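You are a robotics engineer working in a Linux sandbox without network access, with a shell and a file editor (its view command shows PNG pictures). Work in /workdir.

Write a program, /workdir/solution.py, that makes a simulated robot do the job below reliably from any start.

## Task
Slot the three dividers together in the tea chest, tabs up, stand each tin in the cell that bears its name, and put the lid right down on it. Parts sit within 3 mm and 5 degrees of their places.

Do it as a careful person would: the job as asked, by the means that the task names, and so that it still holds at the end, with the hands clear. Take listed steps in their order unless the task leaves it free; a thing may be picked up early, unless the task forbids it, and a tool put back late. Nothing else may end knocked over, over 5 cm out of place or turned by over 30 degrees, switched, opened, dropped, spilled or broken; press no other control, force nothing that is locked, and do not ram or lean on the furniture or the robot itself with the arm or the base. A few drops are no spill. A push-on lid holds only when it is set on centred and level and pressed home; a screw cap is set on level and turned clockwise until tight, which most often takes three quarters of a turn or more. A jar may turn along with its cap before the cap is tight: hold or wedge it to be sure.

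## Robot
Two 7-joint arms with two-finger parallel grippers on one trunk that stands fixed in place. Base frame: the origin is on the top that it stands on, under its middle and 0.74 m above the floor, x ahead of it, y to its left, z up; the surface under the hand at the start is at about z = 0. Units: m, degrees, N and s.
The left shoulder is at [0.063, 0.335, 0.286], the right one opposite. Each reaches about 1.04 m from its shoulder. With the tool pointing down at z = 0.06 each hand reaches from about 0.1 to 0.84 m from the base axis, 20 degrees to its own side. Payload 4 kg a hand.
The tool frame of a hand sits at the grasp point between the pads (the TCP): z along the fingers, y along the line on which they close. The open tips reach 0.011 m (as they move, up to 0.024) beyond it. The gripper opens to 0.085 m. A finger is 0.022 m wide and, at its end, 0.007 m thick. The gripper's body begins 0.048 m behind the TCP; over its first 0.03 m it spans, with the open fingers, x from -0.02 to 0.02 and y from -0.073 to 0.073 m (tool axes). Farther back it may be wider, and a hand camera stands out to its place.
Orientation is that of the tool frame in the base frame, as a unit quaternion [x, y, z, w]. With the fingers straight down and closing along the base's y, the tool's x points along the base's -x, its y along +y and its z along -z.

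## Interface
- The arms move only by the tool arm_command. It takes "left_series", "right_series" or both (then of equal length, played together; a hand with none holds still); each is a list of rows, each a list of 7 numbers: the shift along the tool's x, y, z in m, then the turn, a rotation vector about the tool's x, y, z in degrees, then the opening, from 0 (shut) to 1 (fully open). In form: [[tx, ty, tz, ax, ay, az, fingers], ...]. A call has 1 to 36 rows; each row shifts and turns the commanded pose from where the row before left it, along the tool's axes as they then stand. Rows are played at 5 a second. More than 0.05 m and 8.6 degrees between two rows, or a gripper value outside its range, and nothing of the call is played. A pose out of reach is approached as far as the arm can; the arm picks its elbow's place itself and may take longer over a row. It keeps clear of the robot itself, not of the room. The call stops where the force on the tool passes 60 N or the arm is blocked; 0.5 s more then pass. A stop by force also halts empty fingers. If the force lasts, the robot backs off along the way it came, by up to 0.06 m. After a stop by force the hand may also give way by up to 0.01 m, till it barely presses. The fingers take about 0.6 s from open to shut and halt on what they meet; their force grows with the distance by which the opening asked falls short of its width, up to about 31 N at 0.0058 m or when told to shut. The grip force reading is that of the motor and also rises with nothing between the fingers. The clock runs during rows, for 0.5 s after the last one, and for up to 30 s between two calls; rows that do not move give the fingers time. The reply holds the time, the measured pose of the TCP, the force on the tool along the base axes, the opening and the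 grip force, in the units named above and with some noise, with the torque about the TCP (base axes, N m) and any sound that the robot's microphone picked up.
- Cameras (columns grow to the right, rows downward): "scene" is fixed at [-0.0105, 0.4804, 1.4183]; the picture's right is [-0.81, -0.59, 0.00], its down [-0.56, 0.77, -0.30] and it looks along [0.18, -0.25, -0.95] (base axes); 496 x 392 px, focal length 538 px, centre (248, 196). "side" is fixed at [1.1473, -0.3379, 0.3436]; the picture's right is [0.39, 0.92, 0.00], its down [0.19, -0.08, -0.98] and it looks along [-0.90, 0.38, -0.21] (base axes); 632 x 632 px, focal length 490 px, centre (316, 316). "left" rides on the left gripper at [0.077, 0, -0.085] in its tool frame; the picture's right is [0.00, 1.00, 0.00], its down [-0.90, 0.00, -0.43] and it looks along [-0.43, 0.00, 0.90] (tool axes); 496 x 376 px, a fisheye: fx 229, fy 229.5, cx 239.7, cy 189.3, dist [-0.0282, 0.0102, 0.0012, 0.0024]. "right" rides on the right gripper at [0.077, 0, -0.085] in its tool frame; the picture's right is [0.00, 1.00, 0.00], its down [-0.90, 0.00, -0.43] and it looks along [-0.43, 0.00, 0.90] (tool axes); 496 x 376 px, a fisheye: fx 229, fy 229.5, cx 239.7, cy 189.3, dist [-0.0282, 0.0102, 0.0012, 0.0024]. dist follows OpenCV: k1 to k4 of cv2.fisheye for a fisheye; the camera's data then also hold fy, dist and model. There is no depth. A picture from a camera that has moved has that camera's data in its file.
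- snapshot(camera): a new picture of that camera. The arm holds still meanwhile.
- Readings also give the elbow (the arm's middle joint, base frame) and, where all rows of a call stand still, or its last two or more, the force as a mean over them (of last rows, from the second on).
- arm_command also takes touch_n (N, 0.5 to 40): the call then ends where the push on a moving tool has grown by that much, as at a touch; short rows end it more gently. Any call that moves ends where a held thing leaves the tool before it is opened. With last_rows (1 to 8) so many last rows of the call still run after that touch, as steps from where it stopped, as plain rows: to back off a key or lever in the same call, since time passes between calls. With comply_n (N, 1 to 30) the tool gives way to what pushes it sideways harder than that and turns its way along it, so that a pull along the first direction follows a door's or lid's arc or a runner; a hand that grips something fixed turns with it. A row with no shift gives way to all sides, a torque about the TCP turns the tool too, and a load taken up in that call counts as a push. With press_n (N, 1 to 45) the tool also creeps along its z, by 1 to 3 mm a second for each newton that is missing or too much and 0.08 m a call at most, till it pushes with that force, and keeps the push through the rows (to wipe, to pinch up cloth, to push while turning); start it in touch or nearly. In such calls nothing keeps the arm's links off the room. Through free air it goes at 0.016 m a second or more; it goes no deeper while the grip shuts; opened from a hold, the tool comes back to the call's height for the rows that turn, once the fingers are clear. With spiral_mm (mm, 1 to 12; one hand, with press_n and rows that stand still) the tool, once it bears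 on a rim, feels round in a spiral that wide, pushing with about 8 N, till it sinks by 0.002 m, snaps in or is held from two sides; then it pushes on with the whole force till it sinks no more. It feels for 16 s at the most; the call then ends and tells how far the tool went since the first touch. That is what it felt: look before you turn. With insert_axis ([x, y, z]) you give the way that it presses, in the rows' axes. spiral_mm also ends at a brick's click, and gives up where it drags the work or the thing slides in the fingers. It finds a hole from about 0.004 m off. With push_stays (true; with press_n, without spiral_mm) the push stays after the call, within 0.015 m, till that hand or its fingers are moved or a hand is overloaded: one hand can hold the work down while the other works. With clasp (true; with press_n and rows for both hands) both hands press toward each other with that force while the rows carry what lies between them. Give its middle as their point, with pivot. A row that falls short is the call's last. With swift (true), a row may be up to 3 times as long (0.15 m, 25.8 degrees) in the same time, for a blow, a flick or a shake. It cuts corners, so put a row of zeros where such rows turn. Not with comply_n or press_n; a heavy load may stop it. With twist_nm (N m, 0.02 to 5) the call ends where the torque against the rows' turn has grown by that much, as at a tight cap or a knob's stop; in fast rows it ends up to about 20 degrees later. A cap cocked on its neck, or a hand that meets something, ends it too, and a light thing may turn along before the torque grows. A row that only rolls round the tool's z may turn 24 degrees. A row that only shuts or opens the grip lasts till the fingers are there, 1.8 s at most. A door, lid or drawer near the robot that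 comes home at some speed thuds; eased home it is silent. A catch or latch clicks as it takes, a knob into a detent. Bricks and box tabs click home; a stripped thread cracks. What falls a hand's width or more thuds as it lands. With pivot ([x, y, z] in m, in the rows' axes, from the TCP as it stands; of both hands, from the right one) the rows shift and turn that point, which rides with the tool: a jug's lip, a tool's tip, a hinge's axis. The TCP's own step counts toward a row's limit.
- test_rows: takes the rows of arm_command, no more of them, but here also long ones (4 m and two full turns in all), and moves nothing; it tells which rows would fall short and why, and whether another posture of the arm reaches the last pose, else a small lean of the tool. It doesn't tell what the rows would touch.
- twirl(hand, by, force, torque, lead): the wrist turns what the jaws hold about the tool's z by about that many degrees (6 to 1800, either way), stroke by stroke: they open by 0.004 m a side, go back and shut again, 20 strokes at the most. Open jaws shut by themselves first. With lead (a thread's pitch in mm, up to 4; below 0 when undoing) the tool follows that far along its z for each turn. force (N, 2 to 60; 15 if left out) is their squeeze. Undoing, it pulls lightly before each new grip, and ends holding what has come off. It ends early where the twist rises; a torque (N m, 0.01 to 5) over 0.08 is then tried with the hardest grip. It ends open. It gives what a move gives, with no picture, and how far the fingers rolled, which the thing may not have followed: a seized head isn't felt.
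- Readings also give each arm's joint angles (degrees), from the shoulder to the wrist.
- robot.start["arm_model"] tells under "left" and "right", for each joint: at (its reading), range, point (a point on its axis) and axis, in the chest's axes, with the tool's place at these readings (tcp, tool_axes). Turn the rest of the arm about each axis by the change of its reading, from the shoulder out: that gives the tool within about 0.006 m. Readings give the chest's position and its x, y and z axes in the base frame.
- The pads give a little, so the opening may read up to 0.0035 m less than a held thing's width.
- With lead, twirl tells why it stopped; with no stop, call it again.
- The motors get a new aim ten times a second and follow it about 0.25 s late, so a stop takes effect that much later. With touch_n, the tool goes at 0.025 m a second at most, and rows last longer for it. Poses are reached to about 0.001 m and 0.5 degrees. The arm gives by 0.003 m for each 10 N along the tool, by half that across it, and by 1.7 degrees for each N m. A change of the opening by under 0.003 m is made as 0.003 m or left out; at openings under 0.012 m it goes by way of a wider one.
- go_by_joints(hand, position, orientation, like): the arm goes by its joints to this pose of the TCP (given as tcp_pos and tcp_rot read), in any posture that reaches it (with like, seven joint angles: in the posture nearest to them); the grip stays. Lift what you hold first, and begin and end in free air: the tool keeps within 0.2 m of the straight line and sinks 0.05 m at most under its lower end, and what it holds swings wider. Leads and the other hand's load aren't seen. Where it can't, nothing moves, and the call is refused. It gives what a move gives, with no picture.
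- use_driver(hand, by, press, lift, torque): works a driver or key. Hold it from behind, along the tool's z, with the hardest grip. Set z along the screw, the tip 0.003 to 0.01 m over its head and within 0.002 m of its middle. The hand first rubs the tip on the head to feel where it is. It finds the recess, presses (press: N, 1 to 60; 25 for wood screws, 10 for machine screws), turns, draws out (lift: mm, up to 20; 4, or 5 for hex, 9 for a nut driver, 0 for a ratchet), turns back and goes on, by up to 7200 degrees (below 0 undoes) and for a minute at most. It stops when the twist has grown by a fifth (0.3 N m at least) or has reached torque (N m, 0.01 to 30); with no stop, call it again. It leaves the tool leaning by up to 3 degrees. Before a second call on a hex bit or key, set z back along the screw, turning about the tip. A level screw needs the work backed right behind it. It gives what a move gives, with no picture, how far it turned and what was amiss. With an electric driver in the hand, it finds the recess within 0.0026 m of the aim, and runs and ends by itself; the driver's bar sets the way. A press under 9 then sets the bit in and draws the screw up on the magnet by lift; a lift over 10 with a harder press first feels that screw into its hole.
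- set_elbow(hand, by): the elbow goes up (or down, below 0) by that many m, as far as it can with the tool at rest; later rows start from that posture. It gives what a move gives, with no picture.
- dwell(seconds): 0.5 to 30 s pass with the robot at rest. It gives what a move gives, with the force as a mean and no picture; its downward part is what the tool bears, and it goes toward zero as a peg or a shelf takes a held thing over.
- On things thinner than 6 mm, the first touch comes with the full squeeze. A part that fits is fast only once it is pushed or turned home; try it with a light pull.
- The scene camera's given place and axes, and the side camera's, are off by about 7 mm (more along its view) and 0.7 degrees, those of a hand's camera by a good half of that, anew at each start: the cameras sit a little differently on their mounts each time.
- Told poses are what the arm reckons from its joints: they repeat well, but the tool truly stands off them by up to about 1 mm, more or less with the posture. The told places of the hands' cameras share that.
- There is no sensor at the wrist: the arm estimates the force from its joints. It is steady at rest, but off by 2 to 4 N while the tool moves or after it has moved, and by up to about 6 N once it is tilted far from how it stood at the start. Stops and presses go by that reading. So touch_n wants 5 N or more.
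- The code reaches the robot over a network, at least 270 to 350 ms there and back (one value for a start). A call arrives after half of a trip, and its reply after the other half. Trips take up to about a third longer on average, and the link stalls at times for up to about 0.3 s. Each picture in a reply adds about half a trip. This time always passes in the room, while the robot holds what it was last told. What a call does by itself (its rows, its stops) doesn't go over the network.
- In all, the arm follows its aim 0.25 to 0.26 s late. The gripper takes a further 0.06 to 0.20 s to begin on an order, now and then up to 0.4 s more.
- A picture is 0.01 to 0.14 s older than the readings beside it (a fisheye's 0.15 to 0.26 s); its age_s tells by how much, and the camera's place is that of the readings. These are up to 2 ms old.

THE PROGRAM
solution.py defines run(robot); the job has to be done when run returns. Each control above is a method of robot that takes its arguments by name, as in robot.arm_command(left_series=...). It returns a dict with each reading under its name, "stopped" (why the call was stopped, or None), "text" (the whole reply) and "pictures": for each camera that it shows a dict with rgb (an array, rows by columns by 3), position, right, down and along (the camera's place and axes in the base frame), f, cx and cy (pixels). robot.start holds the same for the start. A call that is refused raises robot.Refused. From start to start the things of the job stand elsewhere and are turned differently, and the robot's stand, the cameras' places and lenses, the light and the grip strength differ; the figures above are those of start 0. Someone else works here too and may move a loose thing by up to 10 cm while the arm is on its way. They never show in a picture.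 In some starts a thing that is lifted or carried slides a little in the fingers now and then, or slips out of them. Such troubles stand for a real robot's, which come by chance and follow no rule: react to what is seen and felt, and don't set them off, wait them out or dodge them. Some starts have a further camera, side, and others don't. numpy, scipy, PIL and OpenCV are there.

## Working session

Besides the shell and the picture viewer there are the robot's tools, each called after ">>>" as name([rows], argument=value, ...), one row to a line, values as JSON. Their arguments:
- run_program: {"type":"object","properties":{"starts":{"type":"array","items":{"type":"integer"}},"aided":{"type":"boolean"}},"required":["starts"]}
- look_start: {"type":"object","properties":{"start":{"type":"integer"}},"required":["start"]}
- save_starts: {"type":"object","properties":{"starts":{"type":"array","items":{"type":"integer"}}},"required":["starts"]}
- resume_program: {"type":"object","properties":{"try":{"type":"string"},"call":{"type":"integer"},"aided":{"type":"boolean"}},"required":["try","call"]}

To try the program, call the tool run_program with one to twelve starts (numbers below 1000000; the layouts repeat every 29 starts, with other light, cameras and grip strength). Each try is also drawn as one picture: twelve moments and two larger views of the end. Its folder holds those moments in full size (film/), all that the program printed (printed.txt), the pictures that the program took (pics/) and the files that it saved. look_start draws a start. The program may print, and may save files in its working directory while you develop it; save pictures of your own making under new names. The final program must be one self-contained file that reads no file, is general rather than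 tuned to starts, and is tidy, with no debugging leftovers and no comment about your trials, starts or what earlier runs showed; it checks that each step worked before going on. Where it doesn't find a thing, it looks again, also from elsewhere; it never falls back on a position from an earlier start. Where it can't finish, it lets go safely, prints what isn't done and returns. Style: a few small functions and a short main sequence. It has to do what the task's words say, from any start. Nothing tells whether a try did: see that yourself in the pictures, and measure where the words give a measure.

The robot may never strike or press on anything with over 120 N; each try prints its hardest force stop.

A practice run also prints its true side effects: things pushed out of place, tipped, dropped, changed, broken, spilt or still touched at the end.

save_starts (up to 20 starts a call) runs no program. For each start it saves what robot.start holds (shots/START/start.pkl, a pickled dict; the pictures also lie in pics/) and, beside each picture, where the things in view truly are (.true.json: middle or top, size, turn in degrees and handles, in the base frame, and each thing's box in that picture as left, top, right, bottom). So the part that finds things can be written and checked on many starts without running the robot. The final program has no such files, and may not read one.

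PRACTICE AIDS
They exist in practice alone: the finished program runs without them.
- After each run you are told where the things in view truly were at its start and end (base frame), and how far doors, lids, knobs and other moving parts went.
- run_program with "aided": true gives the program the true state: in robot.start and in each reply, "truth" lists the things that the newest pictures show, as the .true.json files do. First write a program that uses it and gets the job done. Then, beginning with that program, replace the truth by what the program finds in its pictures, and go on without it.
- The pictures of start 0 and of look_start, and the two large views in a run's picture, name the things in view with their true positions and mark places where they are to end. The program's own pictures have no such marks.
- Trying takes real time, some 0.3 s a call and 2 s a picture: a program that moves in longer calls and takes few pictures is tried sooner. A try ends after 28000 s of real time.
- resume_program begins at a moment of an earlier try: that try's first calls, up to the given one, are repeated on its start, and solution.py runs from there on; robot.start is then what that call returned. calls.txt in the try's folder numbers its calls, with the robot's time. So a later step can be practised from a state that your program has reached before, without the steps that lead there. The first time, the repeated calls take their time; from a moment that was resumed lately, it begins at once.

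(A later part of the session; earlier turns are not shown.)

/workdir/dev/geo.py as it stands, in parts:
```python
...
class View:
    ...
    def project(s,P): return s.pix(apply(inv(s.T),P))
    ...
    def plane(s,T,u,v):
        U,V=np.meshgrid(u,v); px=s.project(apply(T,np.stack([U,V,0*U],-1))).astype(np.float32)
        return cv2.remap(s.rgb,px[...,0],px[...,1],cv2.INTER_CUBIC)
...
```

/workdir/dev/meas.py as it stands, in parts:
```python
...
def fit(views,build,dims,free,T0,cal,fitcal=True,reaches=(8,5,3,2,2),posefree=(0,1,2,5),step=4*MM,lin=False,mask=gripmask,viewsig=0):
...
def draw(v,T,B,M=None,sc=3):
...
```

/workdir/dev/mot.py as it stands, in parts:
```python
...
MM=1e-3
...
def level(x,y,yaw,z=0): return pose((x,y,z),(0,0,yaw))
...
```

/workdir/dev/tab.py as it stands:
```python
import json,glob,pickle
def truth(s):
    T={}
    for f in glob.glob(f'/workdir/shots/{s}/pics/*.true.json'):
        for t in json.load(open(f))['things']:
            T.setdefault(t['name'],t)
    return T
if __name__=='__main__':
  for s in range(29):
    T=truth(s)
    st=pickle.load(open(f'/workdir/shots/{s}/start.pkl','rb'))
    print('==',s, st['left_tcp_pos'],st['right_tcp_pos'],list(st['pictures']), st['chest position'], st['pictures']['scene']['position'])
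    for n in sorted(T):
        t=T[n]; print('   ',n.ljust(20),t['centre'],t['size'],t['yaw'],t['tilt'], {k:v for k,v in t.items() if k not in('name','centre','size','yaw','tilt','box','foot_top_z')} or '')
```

View /workdir/dev/m1.png

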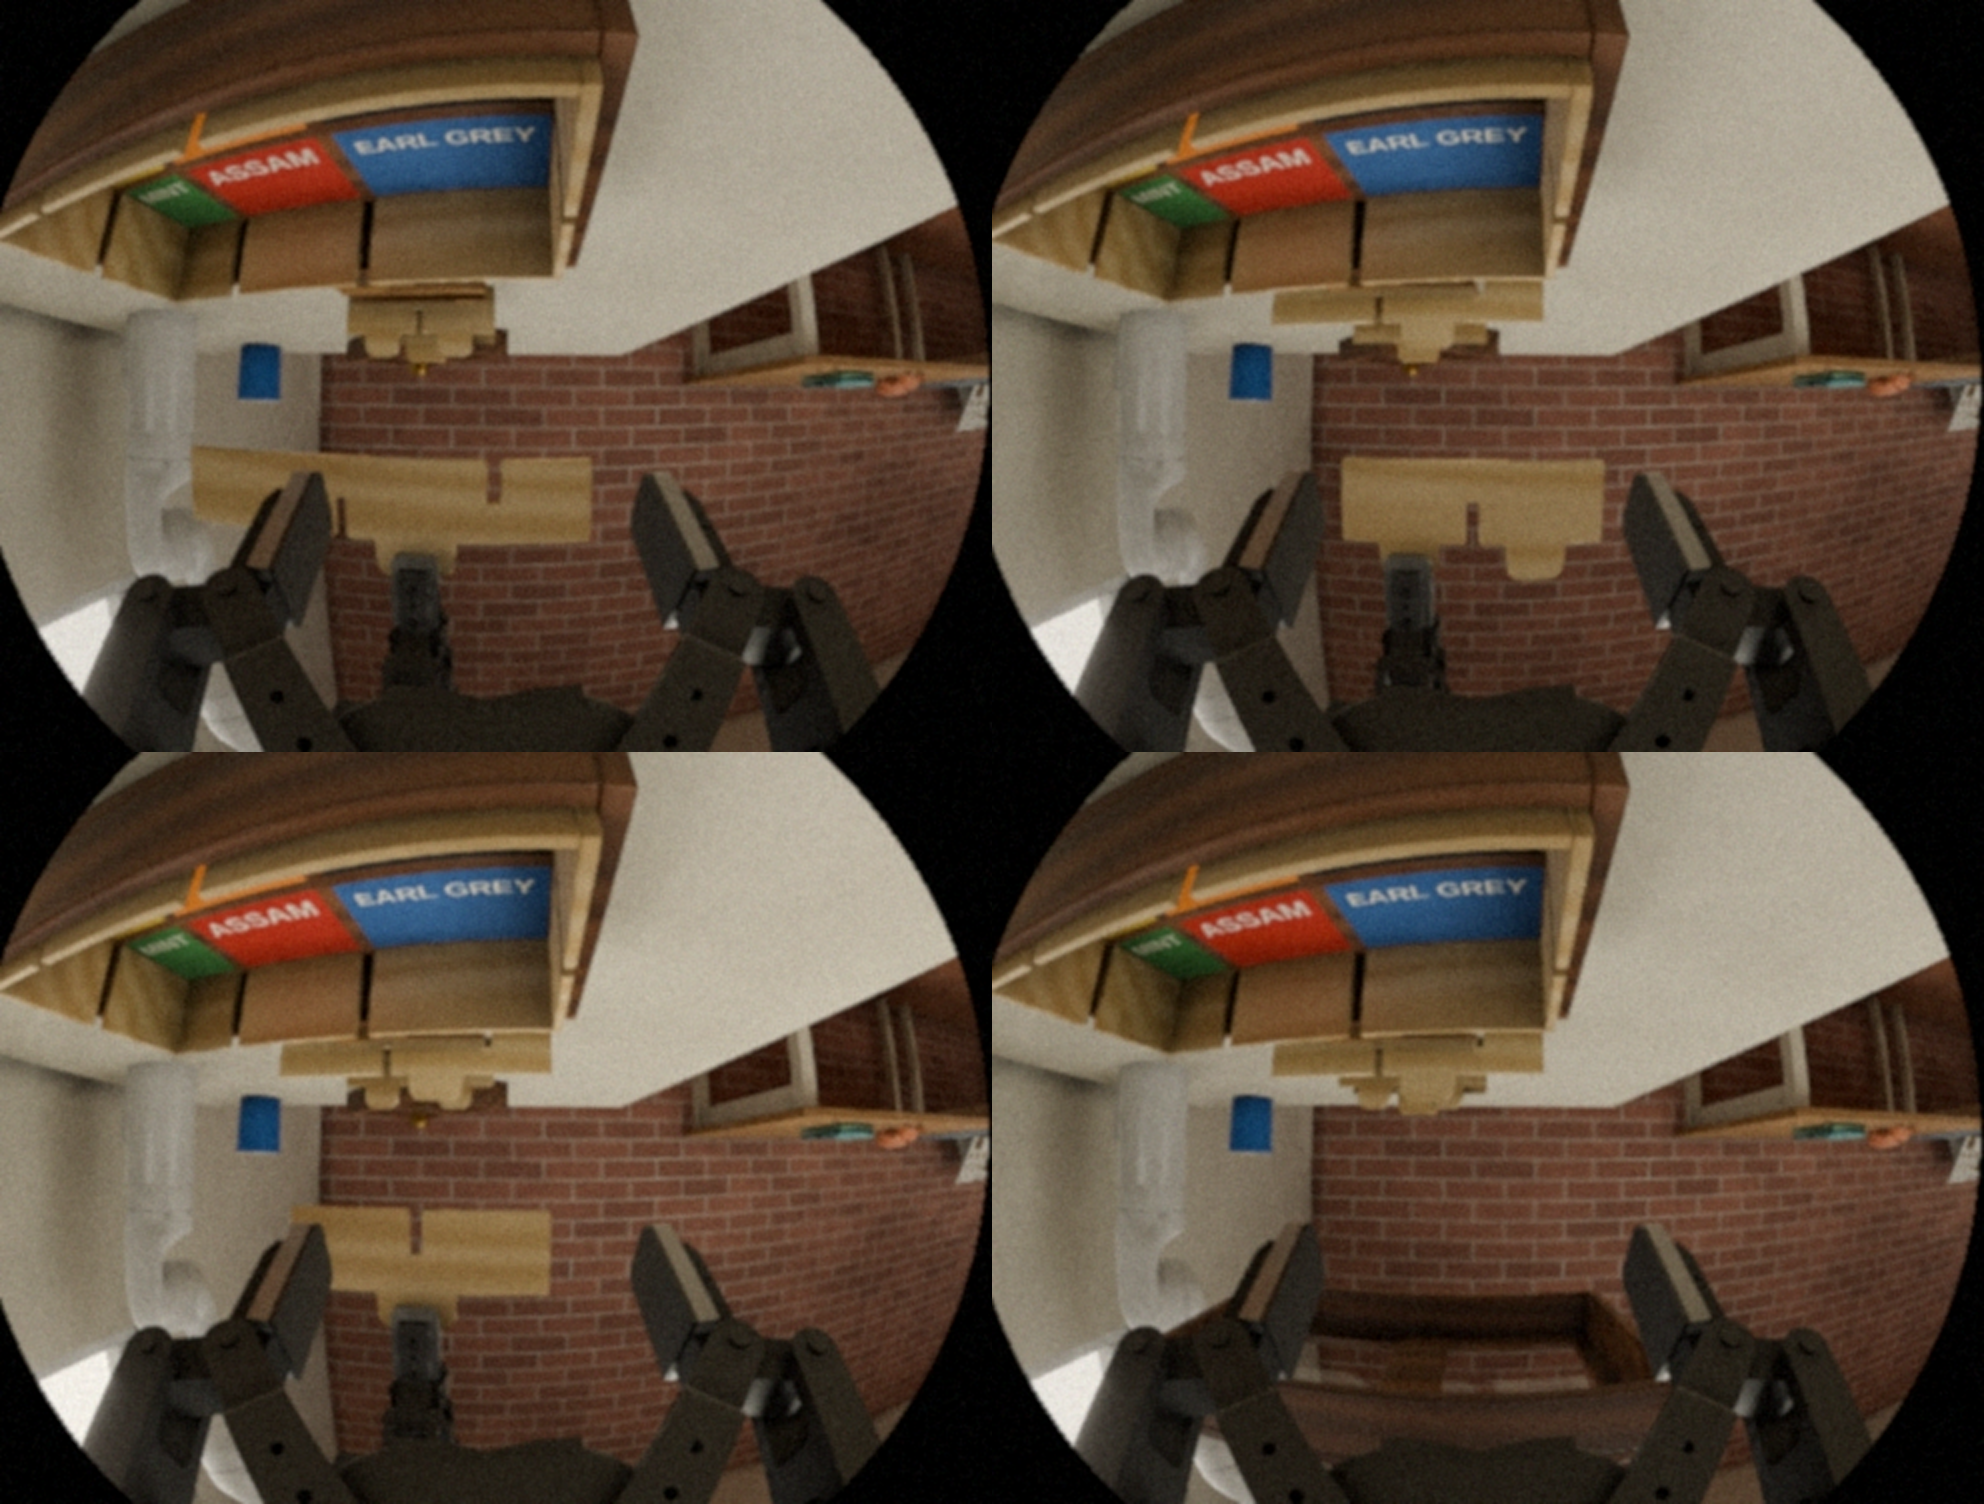

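View /workdir/dev/m2.png

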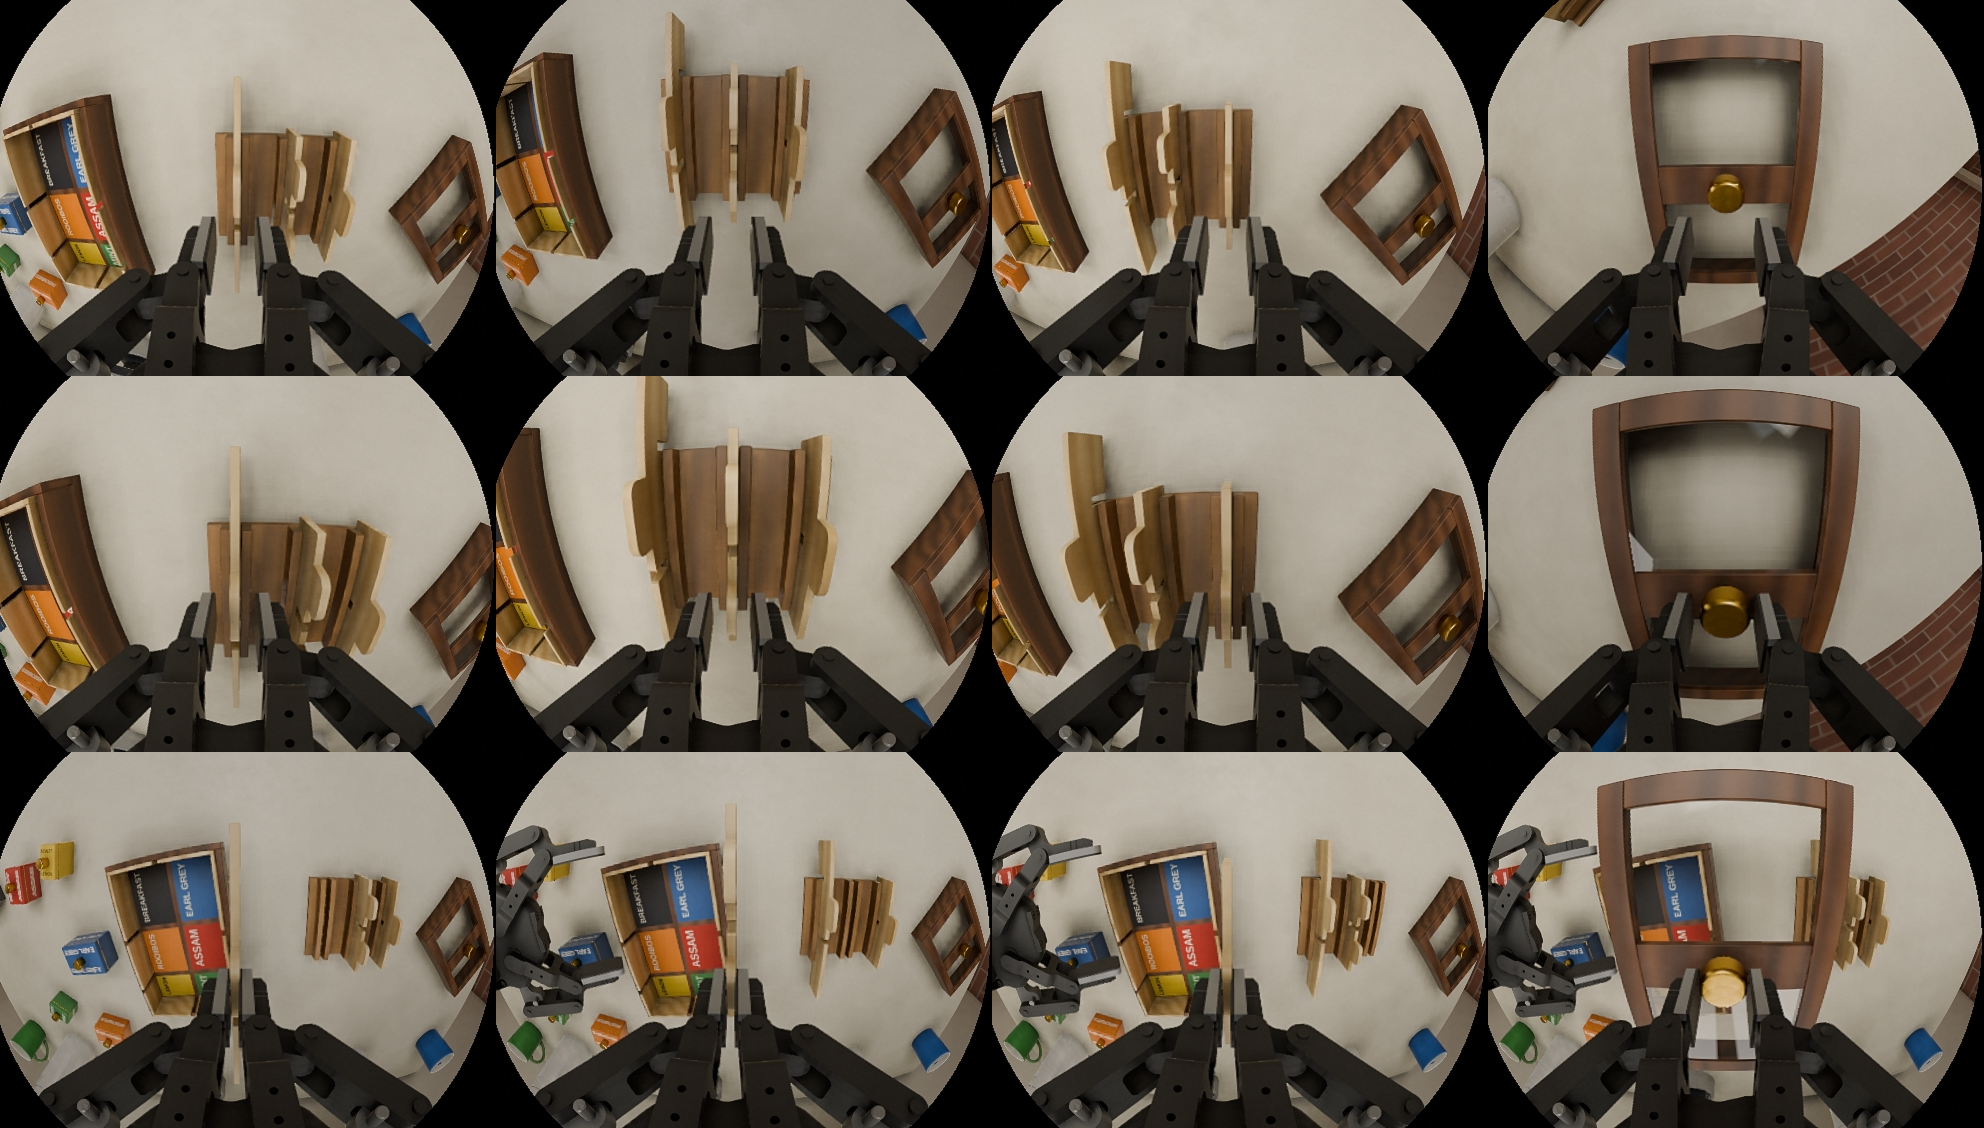

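```bash
cd /workdir; cat > dev/m_all.py <<'E'
import sys; sys.path.insert(0,'/workdir/dev')
from meas import *
from m_chest import chest
import pickle
D=dict(X=111,Y=69.5,H=46,x1=104,y1=62.5,x2=100,y2=58.5,h=54,fl=10.3,g=3.5,ga=-57.5,gb=15.5,m=1)
S=pickle.load(open('runs/005_start13/shots.pkl','rb'))
def vs(tag,side): return [View(s['pic']) for s in S if s['tag']==tag and s['side']==side]
cal={}
for side in('left','right'):
    V=vs('chest',side)
    T,c,d,M=fit(V,chest,D,[],level(.373,-.006,7),np.zeros(6),reaches=(12,8,5,3,2),lin=True)
    T,c,d,M=fit(V,chest,D,[],T,c,reaches=(2,2),lin=True,posefree=range(6),viewsig=.3)
    cal[side]=c
    fit(V,chest,D,list(D),T,c,reaches=(2,2),lin=True,posefree=range(6),viewsig=.3)
def stand(d):
    g=d; B=[(-g['sx'],g['sx'],-g['sy'],g['sy'],0,g['sz'],'stand')]; t=g['t']; z0=6; z1=g['z1']; z2=g['z2']; zm=g['zm']; s=g['s']
    for y in(-45,0,45):
        B+=[(-g['sx'],g['sx'],y+g['r0'],y+g['r1'],g['sz'],g['rz'],'stand'),(-g['sx'],g['sx'],y-g['r1'],y-g['r0'],g['sz'],g['rz'],'stand')]
    def dv(x,y,L,up,dn,tabs):
        out=[]
        for cuts,a,b in((dn,z0,zm),(up,zm,z1)):
            e=[-L]+[c+k for c in cuts for k in(-s,s)]+[L]
            out+=[(x+e[i],x+e[i+1],y-t,y+t,a,b,'light') for i in range(0,len(e),2)]
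        return out+[(x+c-w,x+c+w,y-t,y+t,z1,z2,'light') for c,w in tabs]
    return B+dv(g['xl'],g['yl'],g['L'],[g['up']],[g['dn']],[(g['tl'],g['wl'])])+dv(g['xt'],g['yt'],g['l'],[0],[],[(g['tt'],g['wt']),(-g['tt'],g['wt'])])+dv(g['xm'],g['ym'],g['l'],[],[0],[(0,g['wm'])])
D=dict(sx=55,sy=65,sz=6,t=2.5,z1=48,z2=64,zm=27,s=3.5,r0=3.5,r1=9.5,rz=22,xl=0,yl=-45,xt=0,yt=0,xm=0,ym=45,L=103.5,l=62,up=15.5,dn=-57.5,tl=-21,wl=20,tt=30,wt=15,wm=20)
V=vs('stand','right')
T,c,d,M=fit(V,stand,D,[],level(.4,-.235,-177),cal['right'],False,reaches=(6,4),lin=True,step=2.5*MM)
T,c,d,M=fit(V,stand,D,[k for k in D if k not in('zm',)],T,cal['right'],False,reaches=(5,3,2,2),lin=True,step=2.5*MM,viewsig=.3)
ims=[draw(V[i],T,stand(d),M[i],3)[100:800,300:1200] for i in(0,1)]
def lid(d):
    X,Y,H,x,y,b,x1,y1,h=[d[k] for k in 'X Y H x y b x1 y1 h'.split()]
    B=[(-b,b,-y,y,h,H,'dark')]
    for s in(1,-1):
        o=lambda a,b:sorted((s*a,s*b))
        B+=[(-X,X,*o(y,Y),h,H,'dark'),(*o(x,X),-y,y,h,H,'dark'),(-X,X,*o(y1,Y),0,h,'dark'),(*o(x1,X),-y1,y1,0,h,'dark')]
    return B+[(-13,13,-13,13,H,56,'dark')][:0]
D=dict(X=111,Y=69.5,H=36,x=92,y=50,b=15,x1=105,y1=63.5,h=30)
V=vs('lid','right')
T,c,d,M=fit(V,lid,D,list(D),level(.366,-.506,-127),cal['right'],False,reaches=(8,5,3,2,2),lin=True,posefree=(0,1,5),viewsig=.3)
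ims+=[draw(V[i],T,lid(d),M[i],3)[100:800,300:1200] for i in(0,1)]
for n,X,p in(('assam',31,level(.476,.279,175)),('lemon',17,level(.498,.179,80))):
    tin=lambda d:[(-d['X'],d['X'],-d['Y'],d['Y'],0,d['H'],n)]
    V=vs(n+' tin','left'); D=dict(X=X,Y=25,H=46)
    T,c,d,M=fit(V,tin,D,list(D),p,cal['left'],False,reaches=(8,5,3,2,2),lin=True,posefree=(0,1,5),viewsig=.3,step=2*MM)
    ims.append(draw(V[0],T,tin(d),M[0],6)[650:1350,950:1850])
cv2.imwrite('dev/m1.png',np.vstack([np.hstack(ims[i:i+2]) for i in(0,2,4)]))
pickle.dump(cal,open('dev/cal13.pkl','wb'))
E
time python3 dev/m_all.py
```

```text
n [606, 805, 604, 480, 757] med px [0.18 0.24 0.21 0.18 0.16] cal [ 3.92 -2.28 -0.27 -0.18  0.62 -0.33] pose [373.38  -6.08   1.99] [0.   0.   6.52]
{}
n [624, 641, 607, 609, 759] med px [0.15 0.17 0.16 0.13 0.14] cal [ 3.68 -1.91 -0.3  -0.11  0.51 -0.36] pose [373.37  -5.99   1.93] [ 0.15 -0.06  6.49]
[[-0.05 -0.01  0.08 -0.08  0.05]
 [-0.06  0.11  0.12 -0.08 -0.09]
 [-0.01  0.34 -0.09 -0.21 -0.03]]
{}
n [618, 698, 595, 602, 772] med px [0.12 0.12 0.12 0.11 0.11] cal [ 3.86 -1.76 -0.34 -0.17  0.46 -0.37] pose [373.33  -6.02   1.75] [ 0.11 -0.09  6.48]
[[-0.03 -0.05 -0.    0.04  0.04]
 [-0.08  0.11  0.12 -0.07 -0.08]
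 [-0.07  0.31 -0.16 -0.12  0.04]]
{'X': 111.18, 'Y': 69.64, 'H': 45.52, 'x1': 103.8, 'y1': 62.28, 'x2': 100.35, 'y2': 58.74, 'h': 54.09, 'fl': 10.65, 'g': 3.4, 'ga': -57.51, 'gb': 15.53, 'm': 1.01}
n [682, 690, 672, 663, 736] med px [0.24 0.24 0.14 0.1  0.1 ] cal [-2.63  2.96  0.09 -0.13 -0.18 -0.24] pose [371.13  -5.42   4.  ] [0.   0.   6.69]
{}
n [671, 695, 668, 662, 736] med px [0.13 0.14 0.12 0.09 0.1 ] cal [-3.08  3.27 -0.    0.02 -0.27 -0.24] pose [371.08  -5.39   3.88] [-0.02  0.08  6.68]
[[-0.16  0.1  -0.11  0.    0.16]
 [-0.05  0.21  0.03 -0.09 -0.1 ]
 [ 0.35 -0.02 -0.1  -0.23 -0.  ]]
{}
n [639, 647, 661, 669, 739] med px [0.08 0.1  0.06 0.07 0.07] cal [-3.05  3.13 -0.14  0.05 -0.23 -0.17] pose [371.13  -5.37   3.44] [-0.04  0.06  6.64]
[[-0.16  0.08 -0.09  0.09  0.08]
 [-0.07  0.23  0.06 -0.1  -0.11]
 [ 0.33 -0.05 -0.19 -0.09  0.  ]]
{'X': 111.26, 'Y': 69.75, 'H': 45.71, 'x1': 103.97, 'y1': 62.42, 'x2': 100.49, 'y2': 58.85, 'h': 54.11, 'fl': 10.48, 'g': 3.53, 'ga': -57.7, 'gb': 15.48, 'm': 1.03}
n [758, 682, 651, 718, 593] med px [0.51 0.32 0.37 0.41 0.41] cal [-3.08  3.27 -0.    0.02 -0.27 -0.24] pose [ 397.64 -234.49    2.54] [   0.      0.   -177.18]
{}
n [777, 758, 669, 700, 608] med px [0.19 0.11 0.18 0.11 0.17] cal [-3.08  3.27 -0.    0.02 -0.27 -0.24] pose [ 397.82 -234.49    3.99] [   0.      0.   -177.16]
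[[-0.01  0.01 -0.1   0.18 -0.07]
 [-0.38 -0.07  0.17  0.11  0.18]
 [-0.17 -0.04  0.05  0.08  0.08]]
{'sx': 55.02, 'sy': 65.15, 'sz': 5.73, 't': 2.39, 'z1': 46.12, 'z2': 64.0, 's': 3.25, 'r0': 2.58, 'r1': 9.93, 'rz': 22.03, 'xl': 0.06, 'yl': -44.98, 'xt': -0.02, 'yt': 0.0, 'xm': -0.06, 'ym': 44.97, 'L': 103.11, 'l': 61.77, 'up': 15.26, 'dn': -57.28, 'tl': -21.09, 'wl': 18.3, 'tt': 29.95, 'wt': 13.53, 'wm': 18.52}
n [284, 277, 245] med px [0.11 0.11 0.14] cal [-3.08  3.27 -0.    0.02 -0.27 -0.24] pose [ 364.65 -504.98    0.  ] [   0.      0.   -126.78]
[[ 0.07  0.01 -0.08]
 [-0.13  0.09  0.04]
 [ 0.03 -0.16  0.02]]
{'X': 111.13, 'Y': 69.67, 'H': 38.51, 'x': 94.99, 'y': 52.96, 'b': 15.95, 'x1': 108.2, 'y1': 66.25, 'h': 33.09}
n [159, 163, 150] med px [0.18 0.28 0.23] cal [ 3.68 -1.91 -0.3  -0.11  0.51 -0.36] pose [475.25 278.31   0.  ] [  0.     0.   175.01]
[[ 0.02 -0.07  0.06]
 [-0.07 -0.13  0.2 ]
 [ 0.02  0.05 -0.15]]
{'X': 29.9, 'Y': 24.13, 'H': 47.29}
n [140, 123, 139] med px [0.39 0.54 0.38] cal [ 3.68 -1.91 -0.3  -0.11  0.51 -0.36] pose [497.4  179.11   0.  ] [ 0.    0.   80.02]
[[-0.07  0.    0.07]
 [-0.17 -0.17  0.34]
 [-0.05  0.   -0.13]]
{'X': 16.44, 'Y': 23.98, 'H': 46.92}
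real	0m26.246s
user	0m25.863s
sys	0m0.511s
```

View /workdir/dev/m1.png

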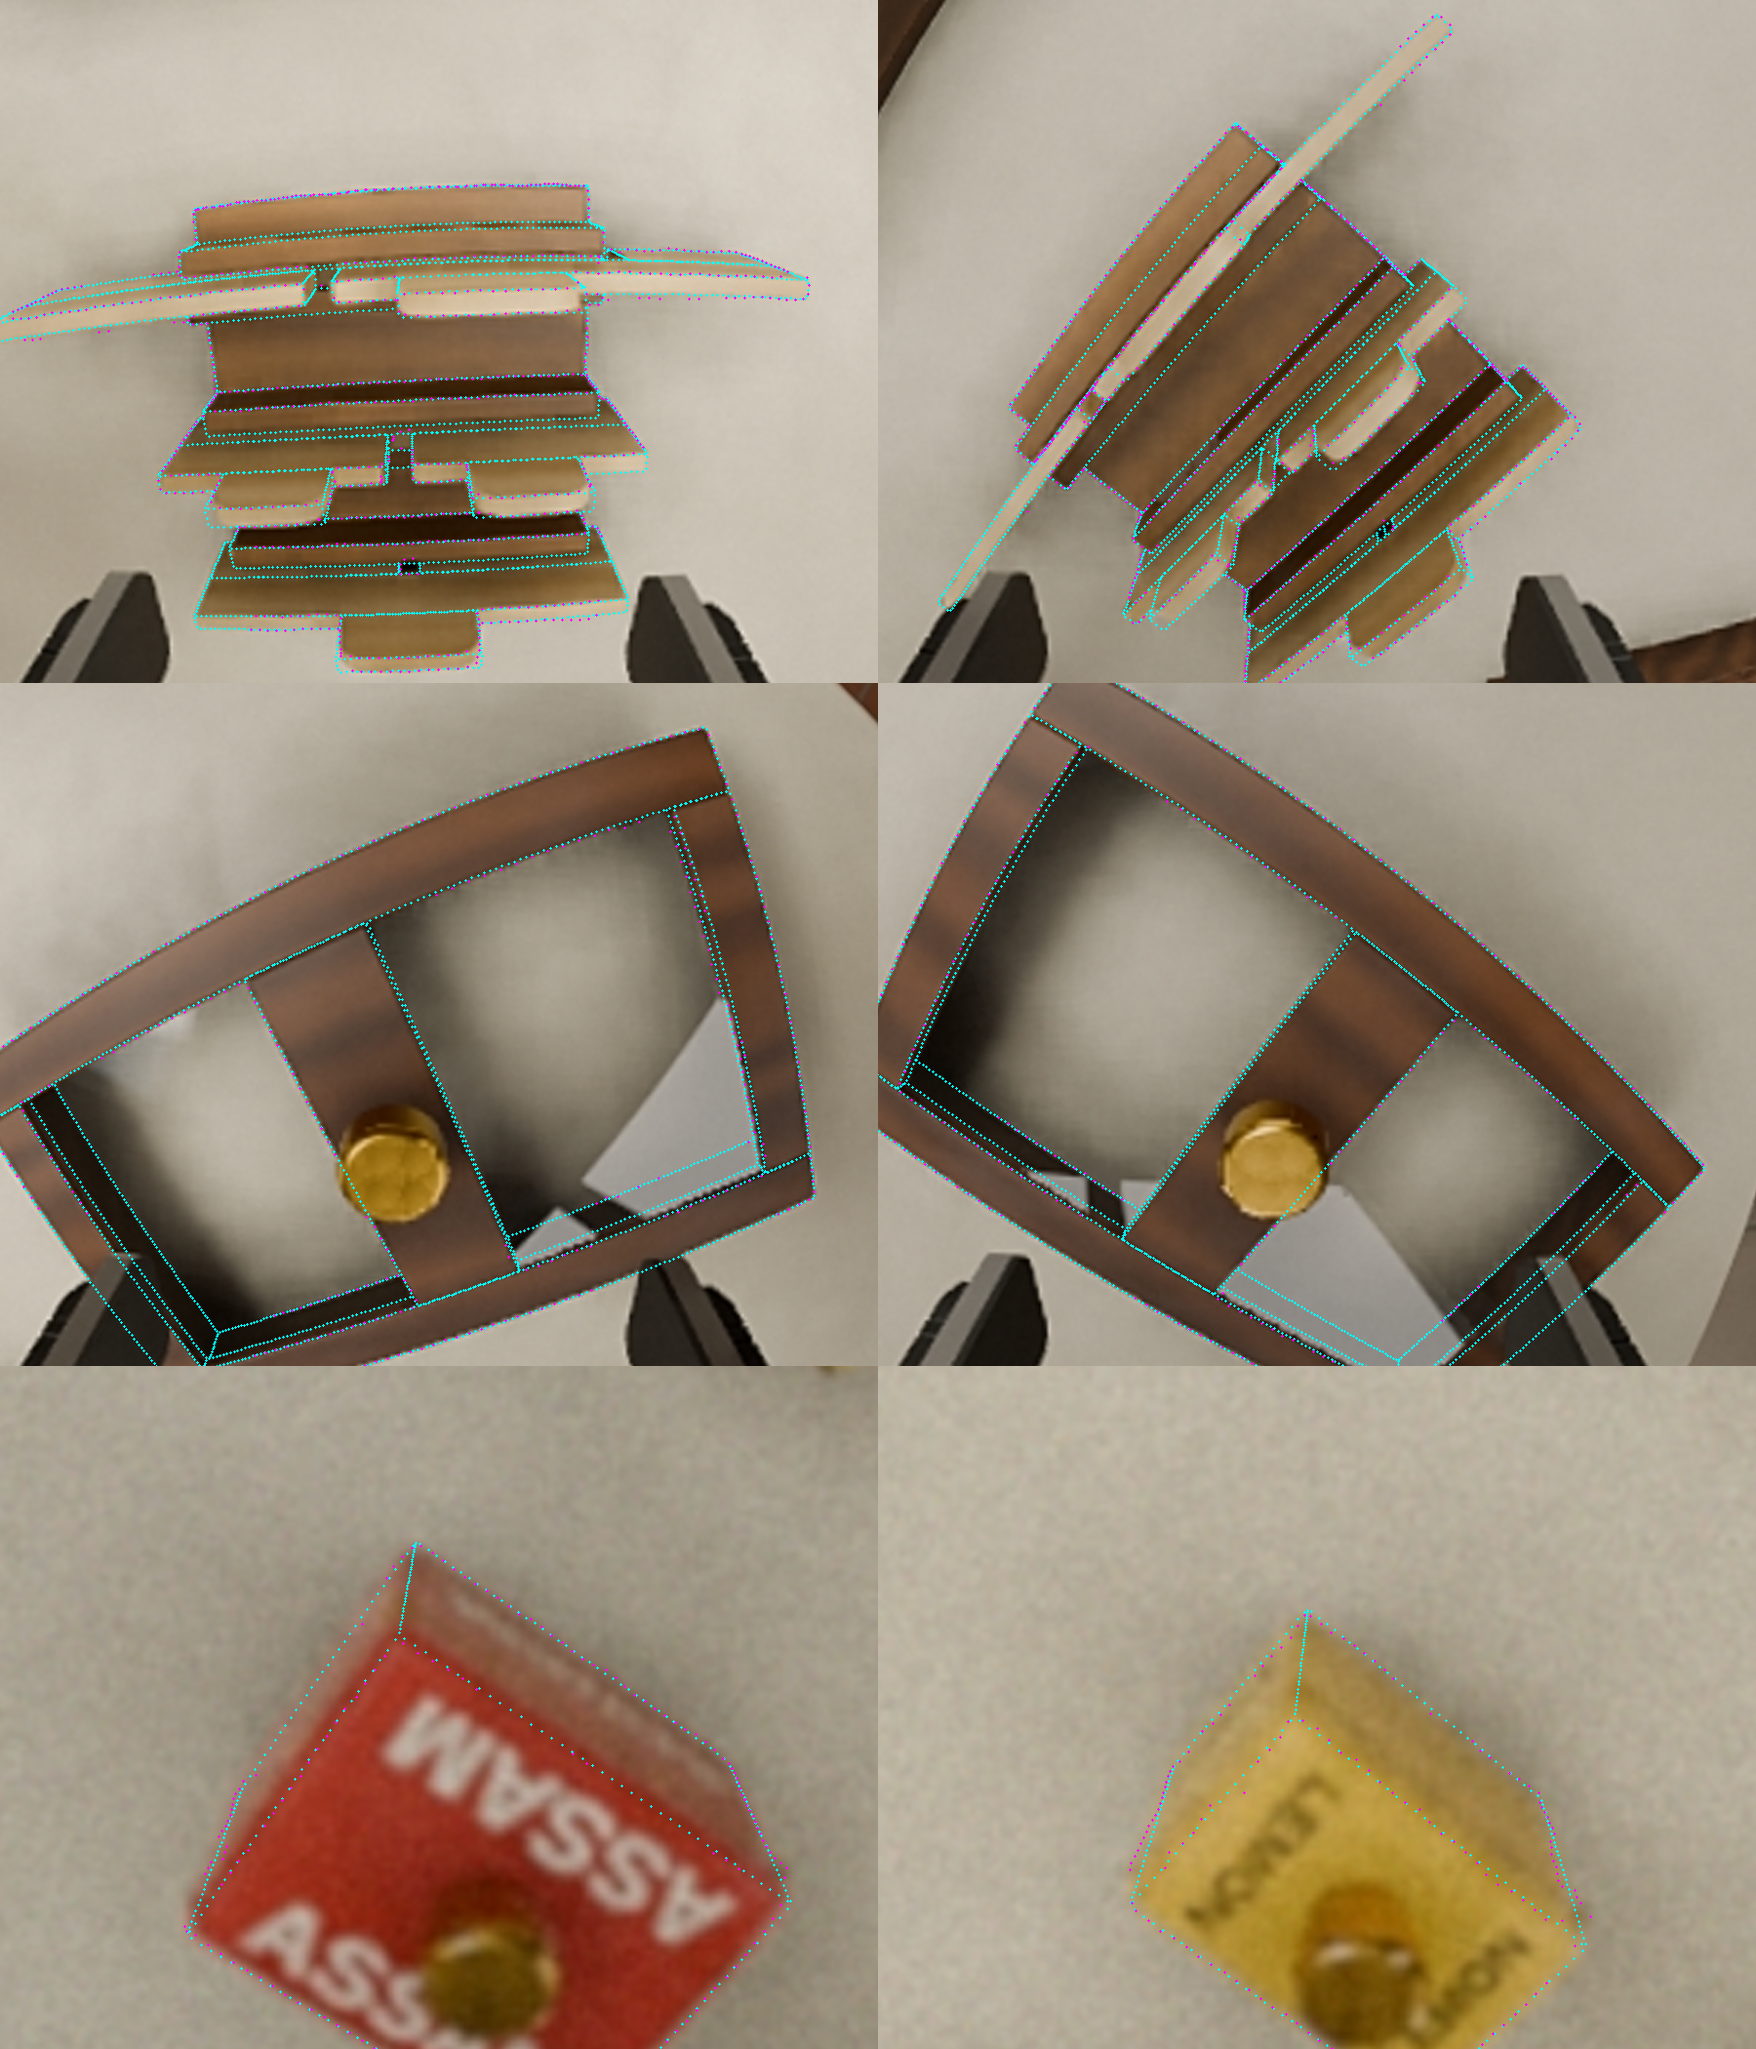

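```bash
cd /workdir; cat > dev/env.py <<'E'
import sys; sys.path.insert(0,'/workdir/dev')
from geo import *
from tab import truth
import pickle
ims=[]
for s in (0,1,2,3,16,26):
    st=pickle.load(open(f'shots/{s}/start.pkl','rb')); v=View(st['pictures']['scene'])
    im=v.plane(np.eye(4),np.arange(-.4,.9,.004),np.arange(.9,-.9,-.004))[...,::-1].copy()
    for x in np.arange(-.4,.9,.1): cv2.line(im,(int(round((x+.4)/.004)),0),(int(round((x+.4)/.004)),8 if abs(x)>.01 else 450),(0,255,255))
    ims.append(im)
top=np.hstack(ims)
ims=[]
for s in (0,1,6,19):
    st=pickle.load(open(f'shots/{s}/start.pkl','rb')); v=View(st['pictures']['side']); im=v.rgb[...,::-1].copy()
    for z in np.arange(0,.9,.1):
        for x,c in((0,(0,255,255)),(-.1,(0,0,255))): cv2.circle(im,tuple(v.project(np.array([x,0,z])).astype(int)),3,c,-1)
    print(s,v.T[:3,3]); ims.append(cv2.resize(im,(488,488)))
b=np.hstack(ims)
cv2.imwrite('dev/m1.png',np.vstack([top,b[:,:top.shape[1]]]))
E
python3 dev/env.py
```

```text
0 [ 1.15 -0.34  0.34]
1 [ 0.57 -0.92  0.41]
6 [ 0.97 -0.78  0.42]
19 [ 1.16 -0.4   0.54]
```

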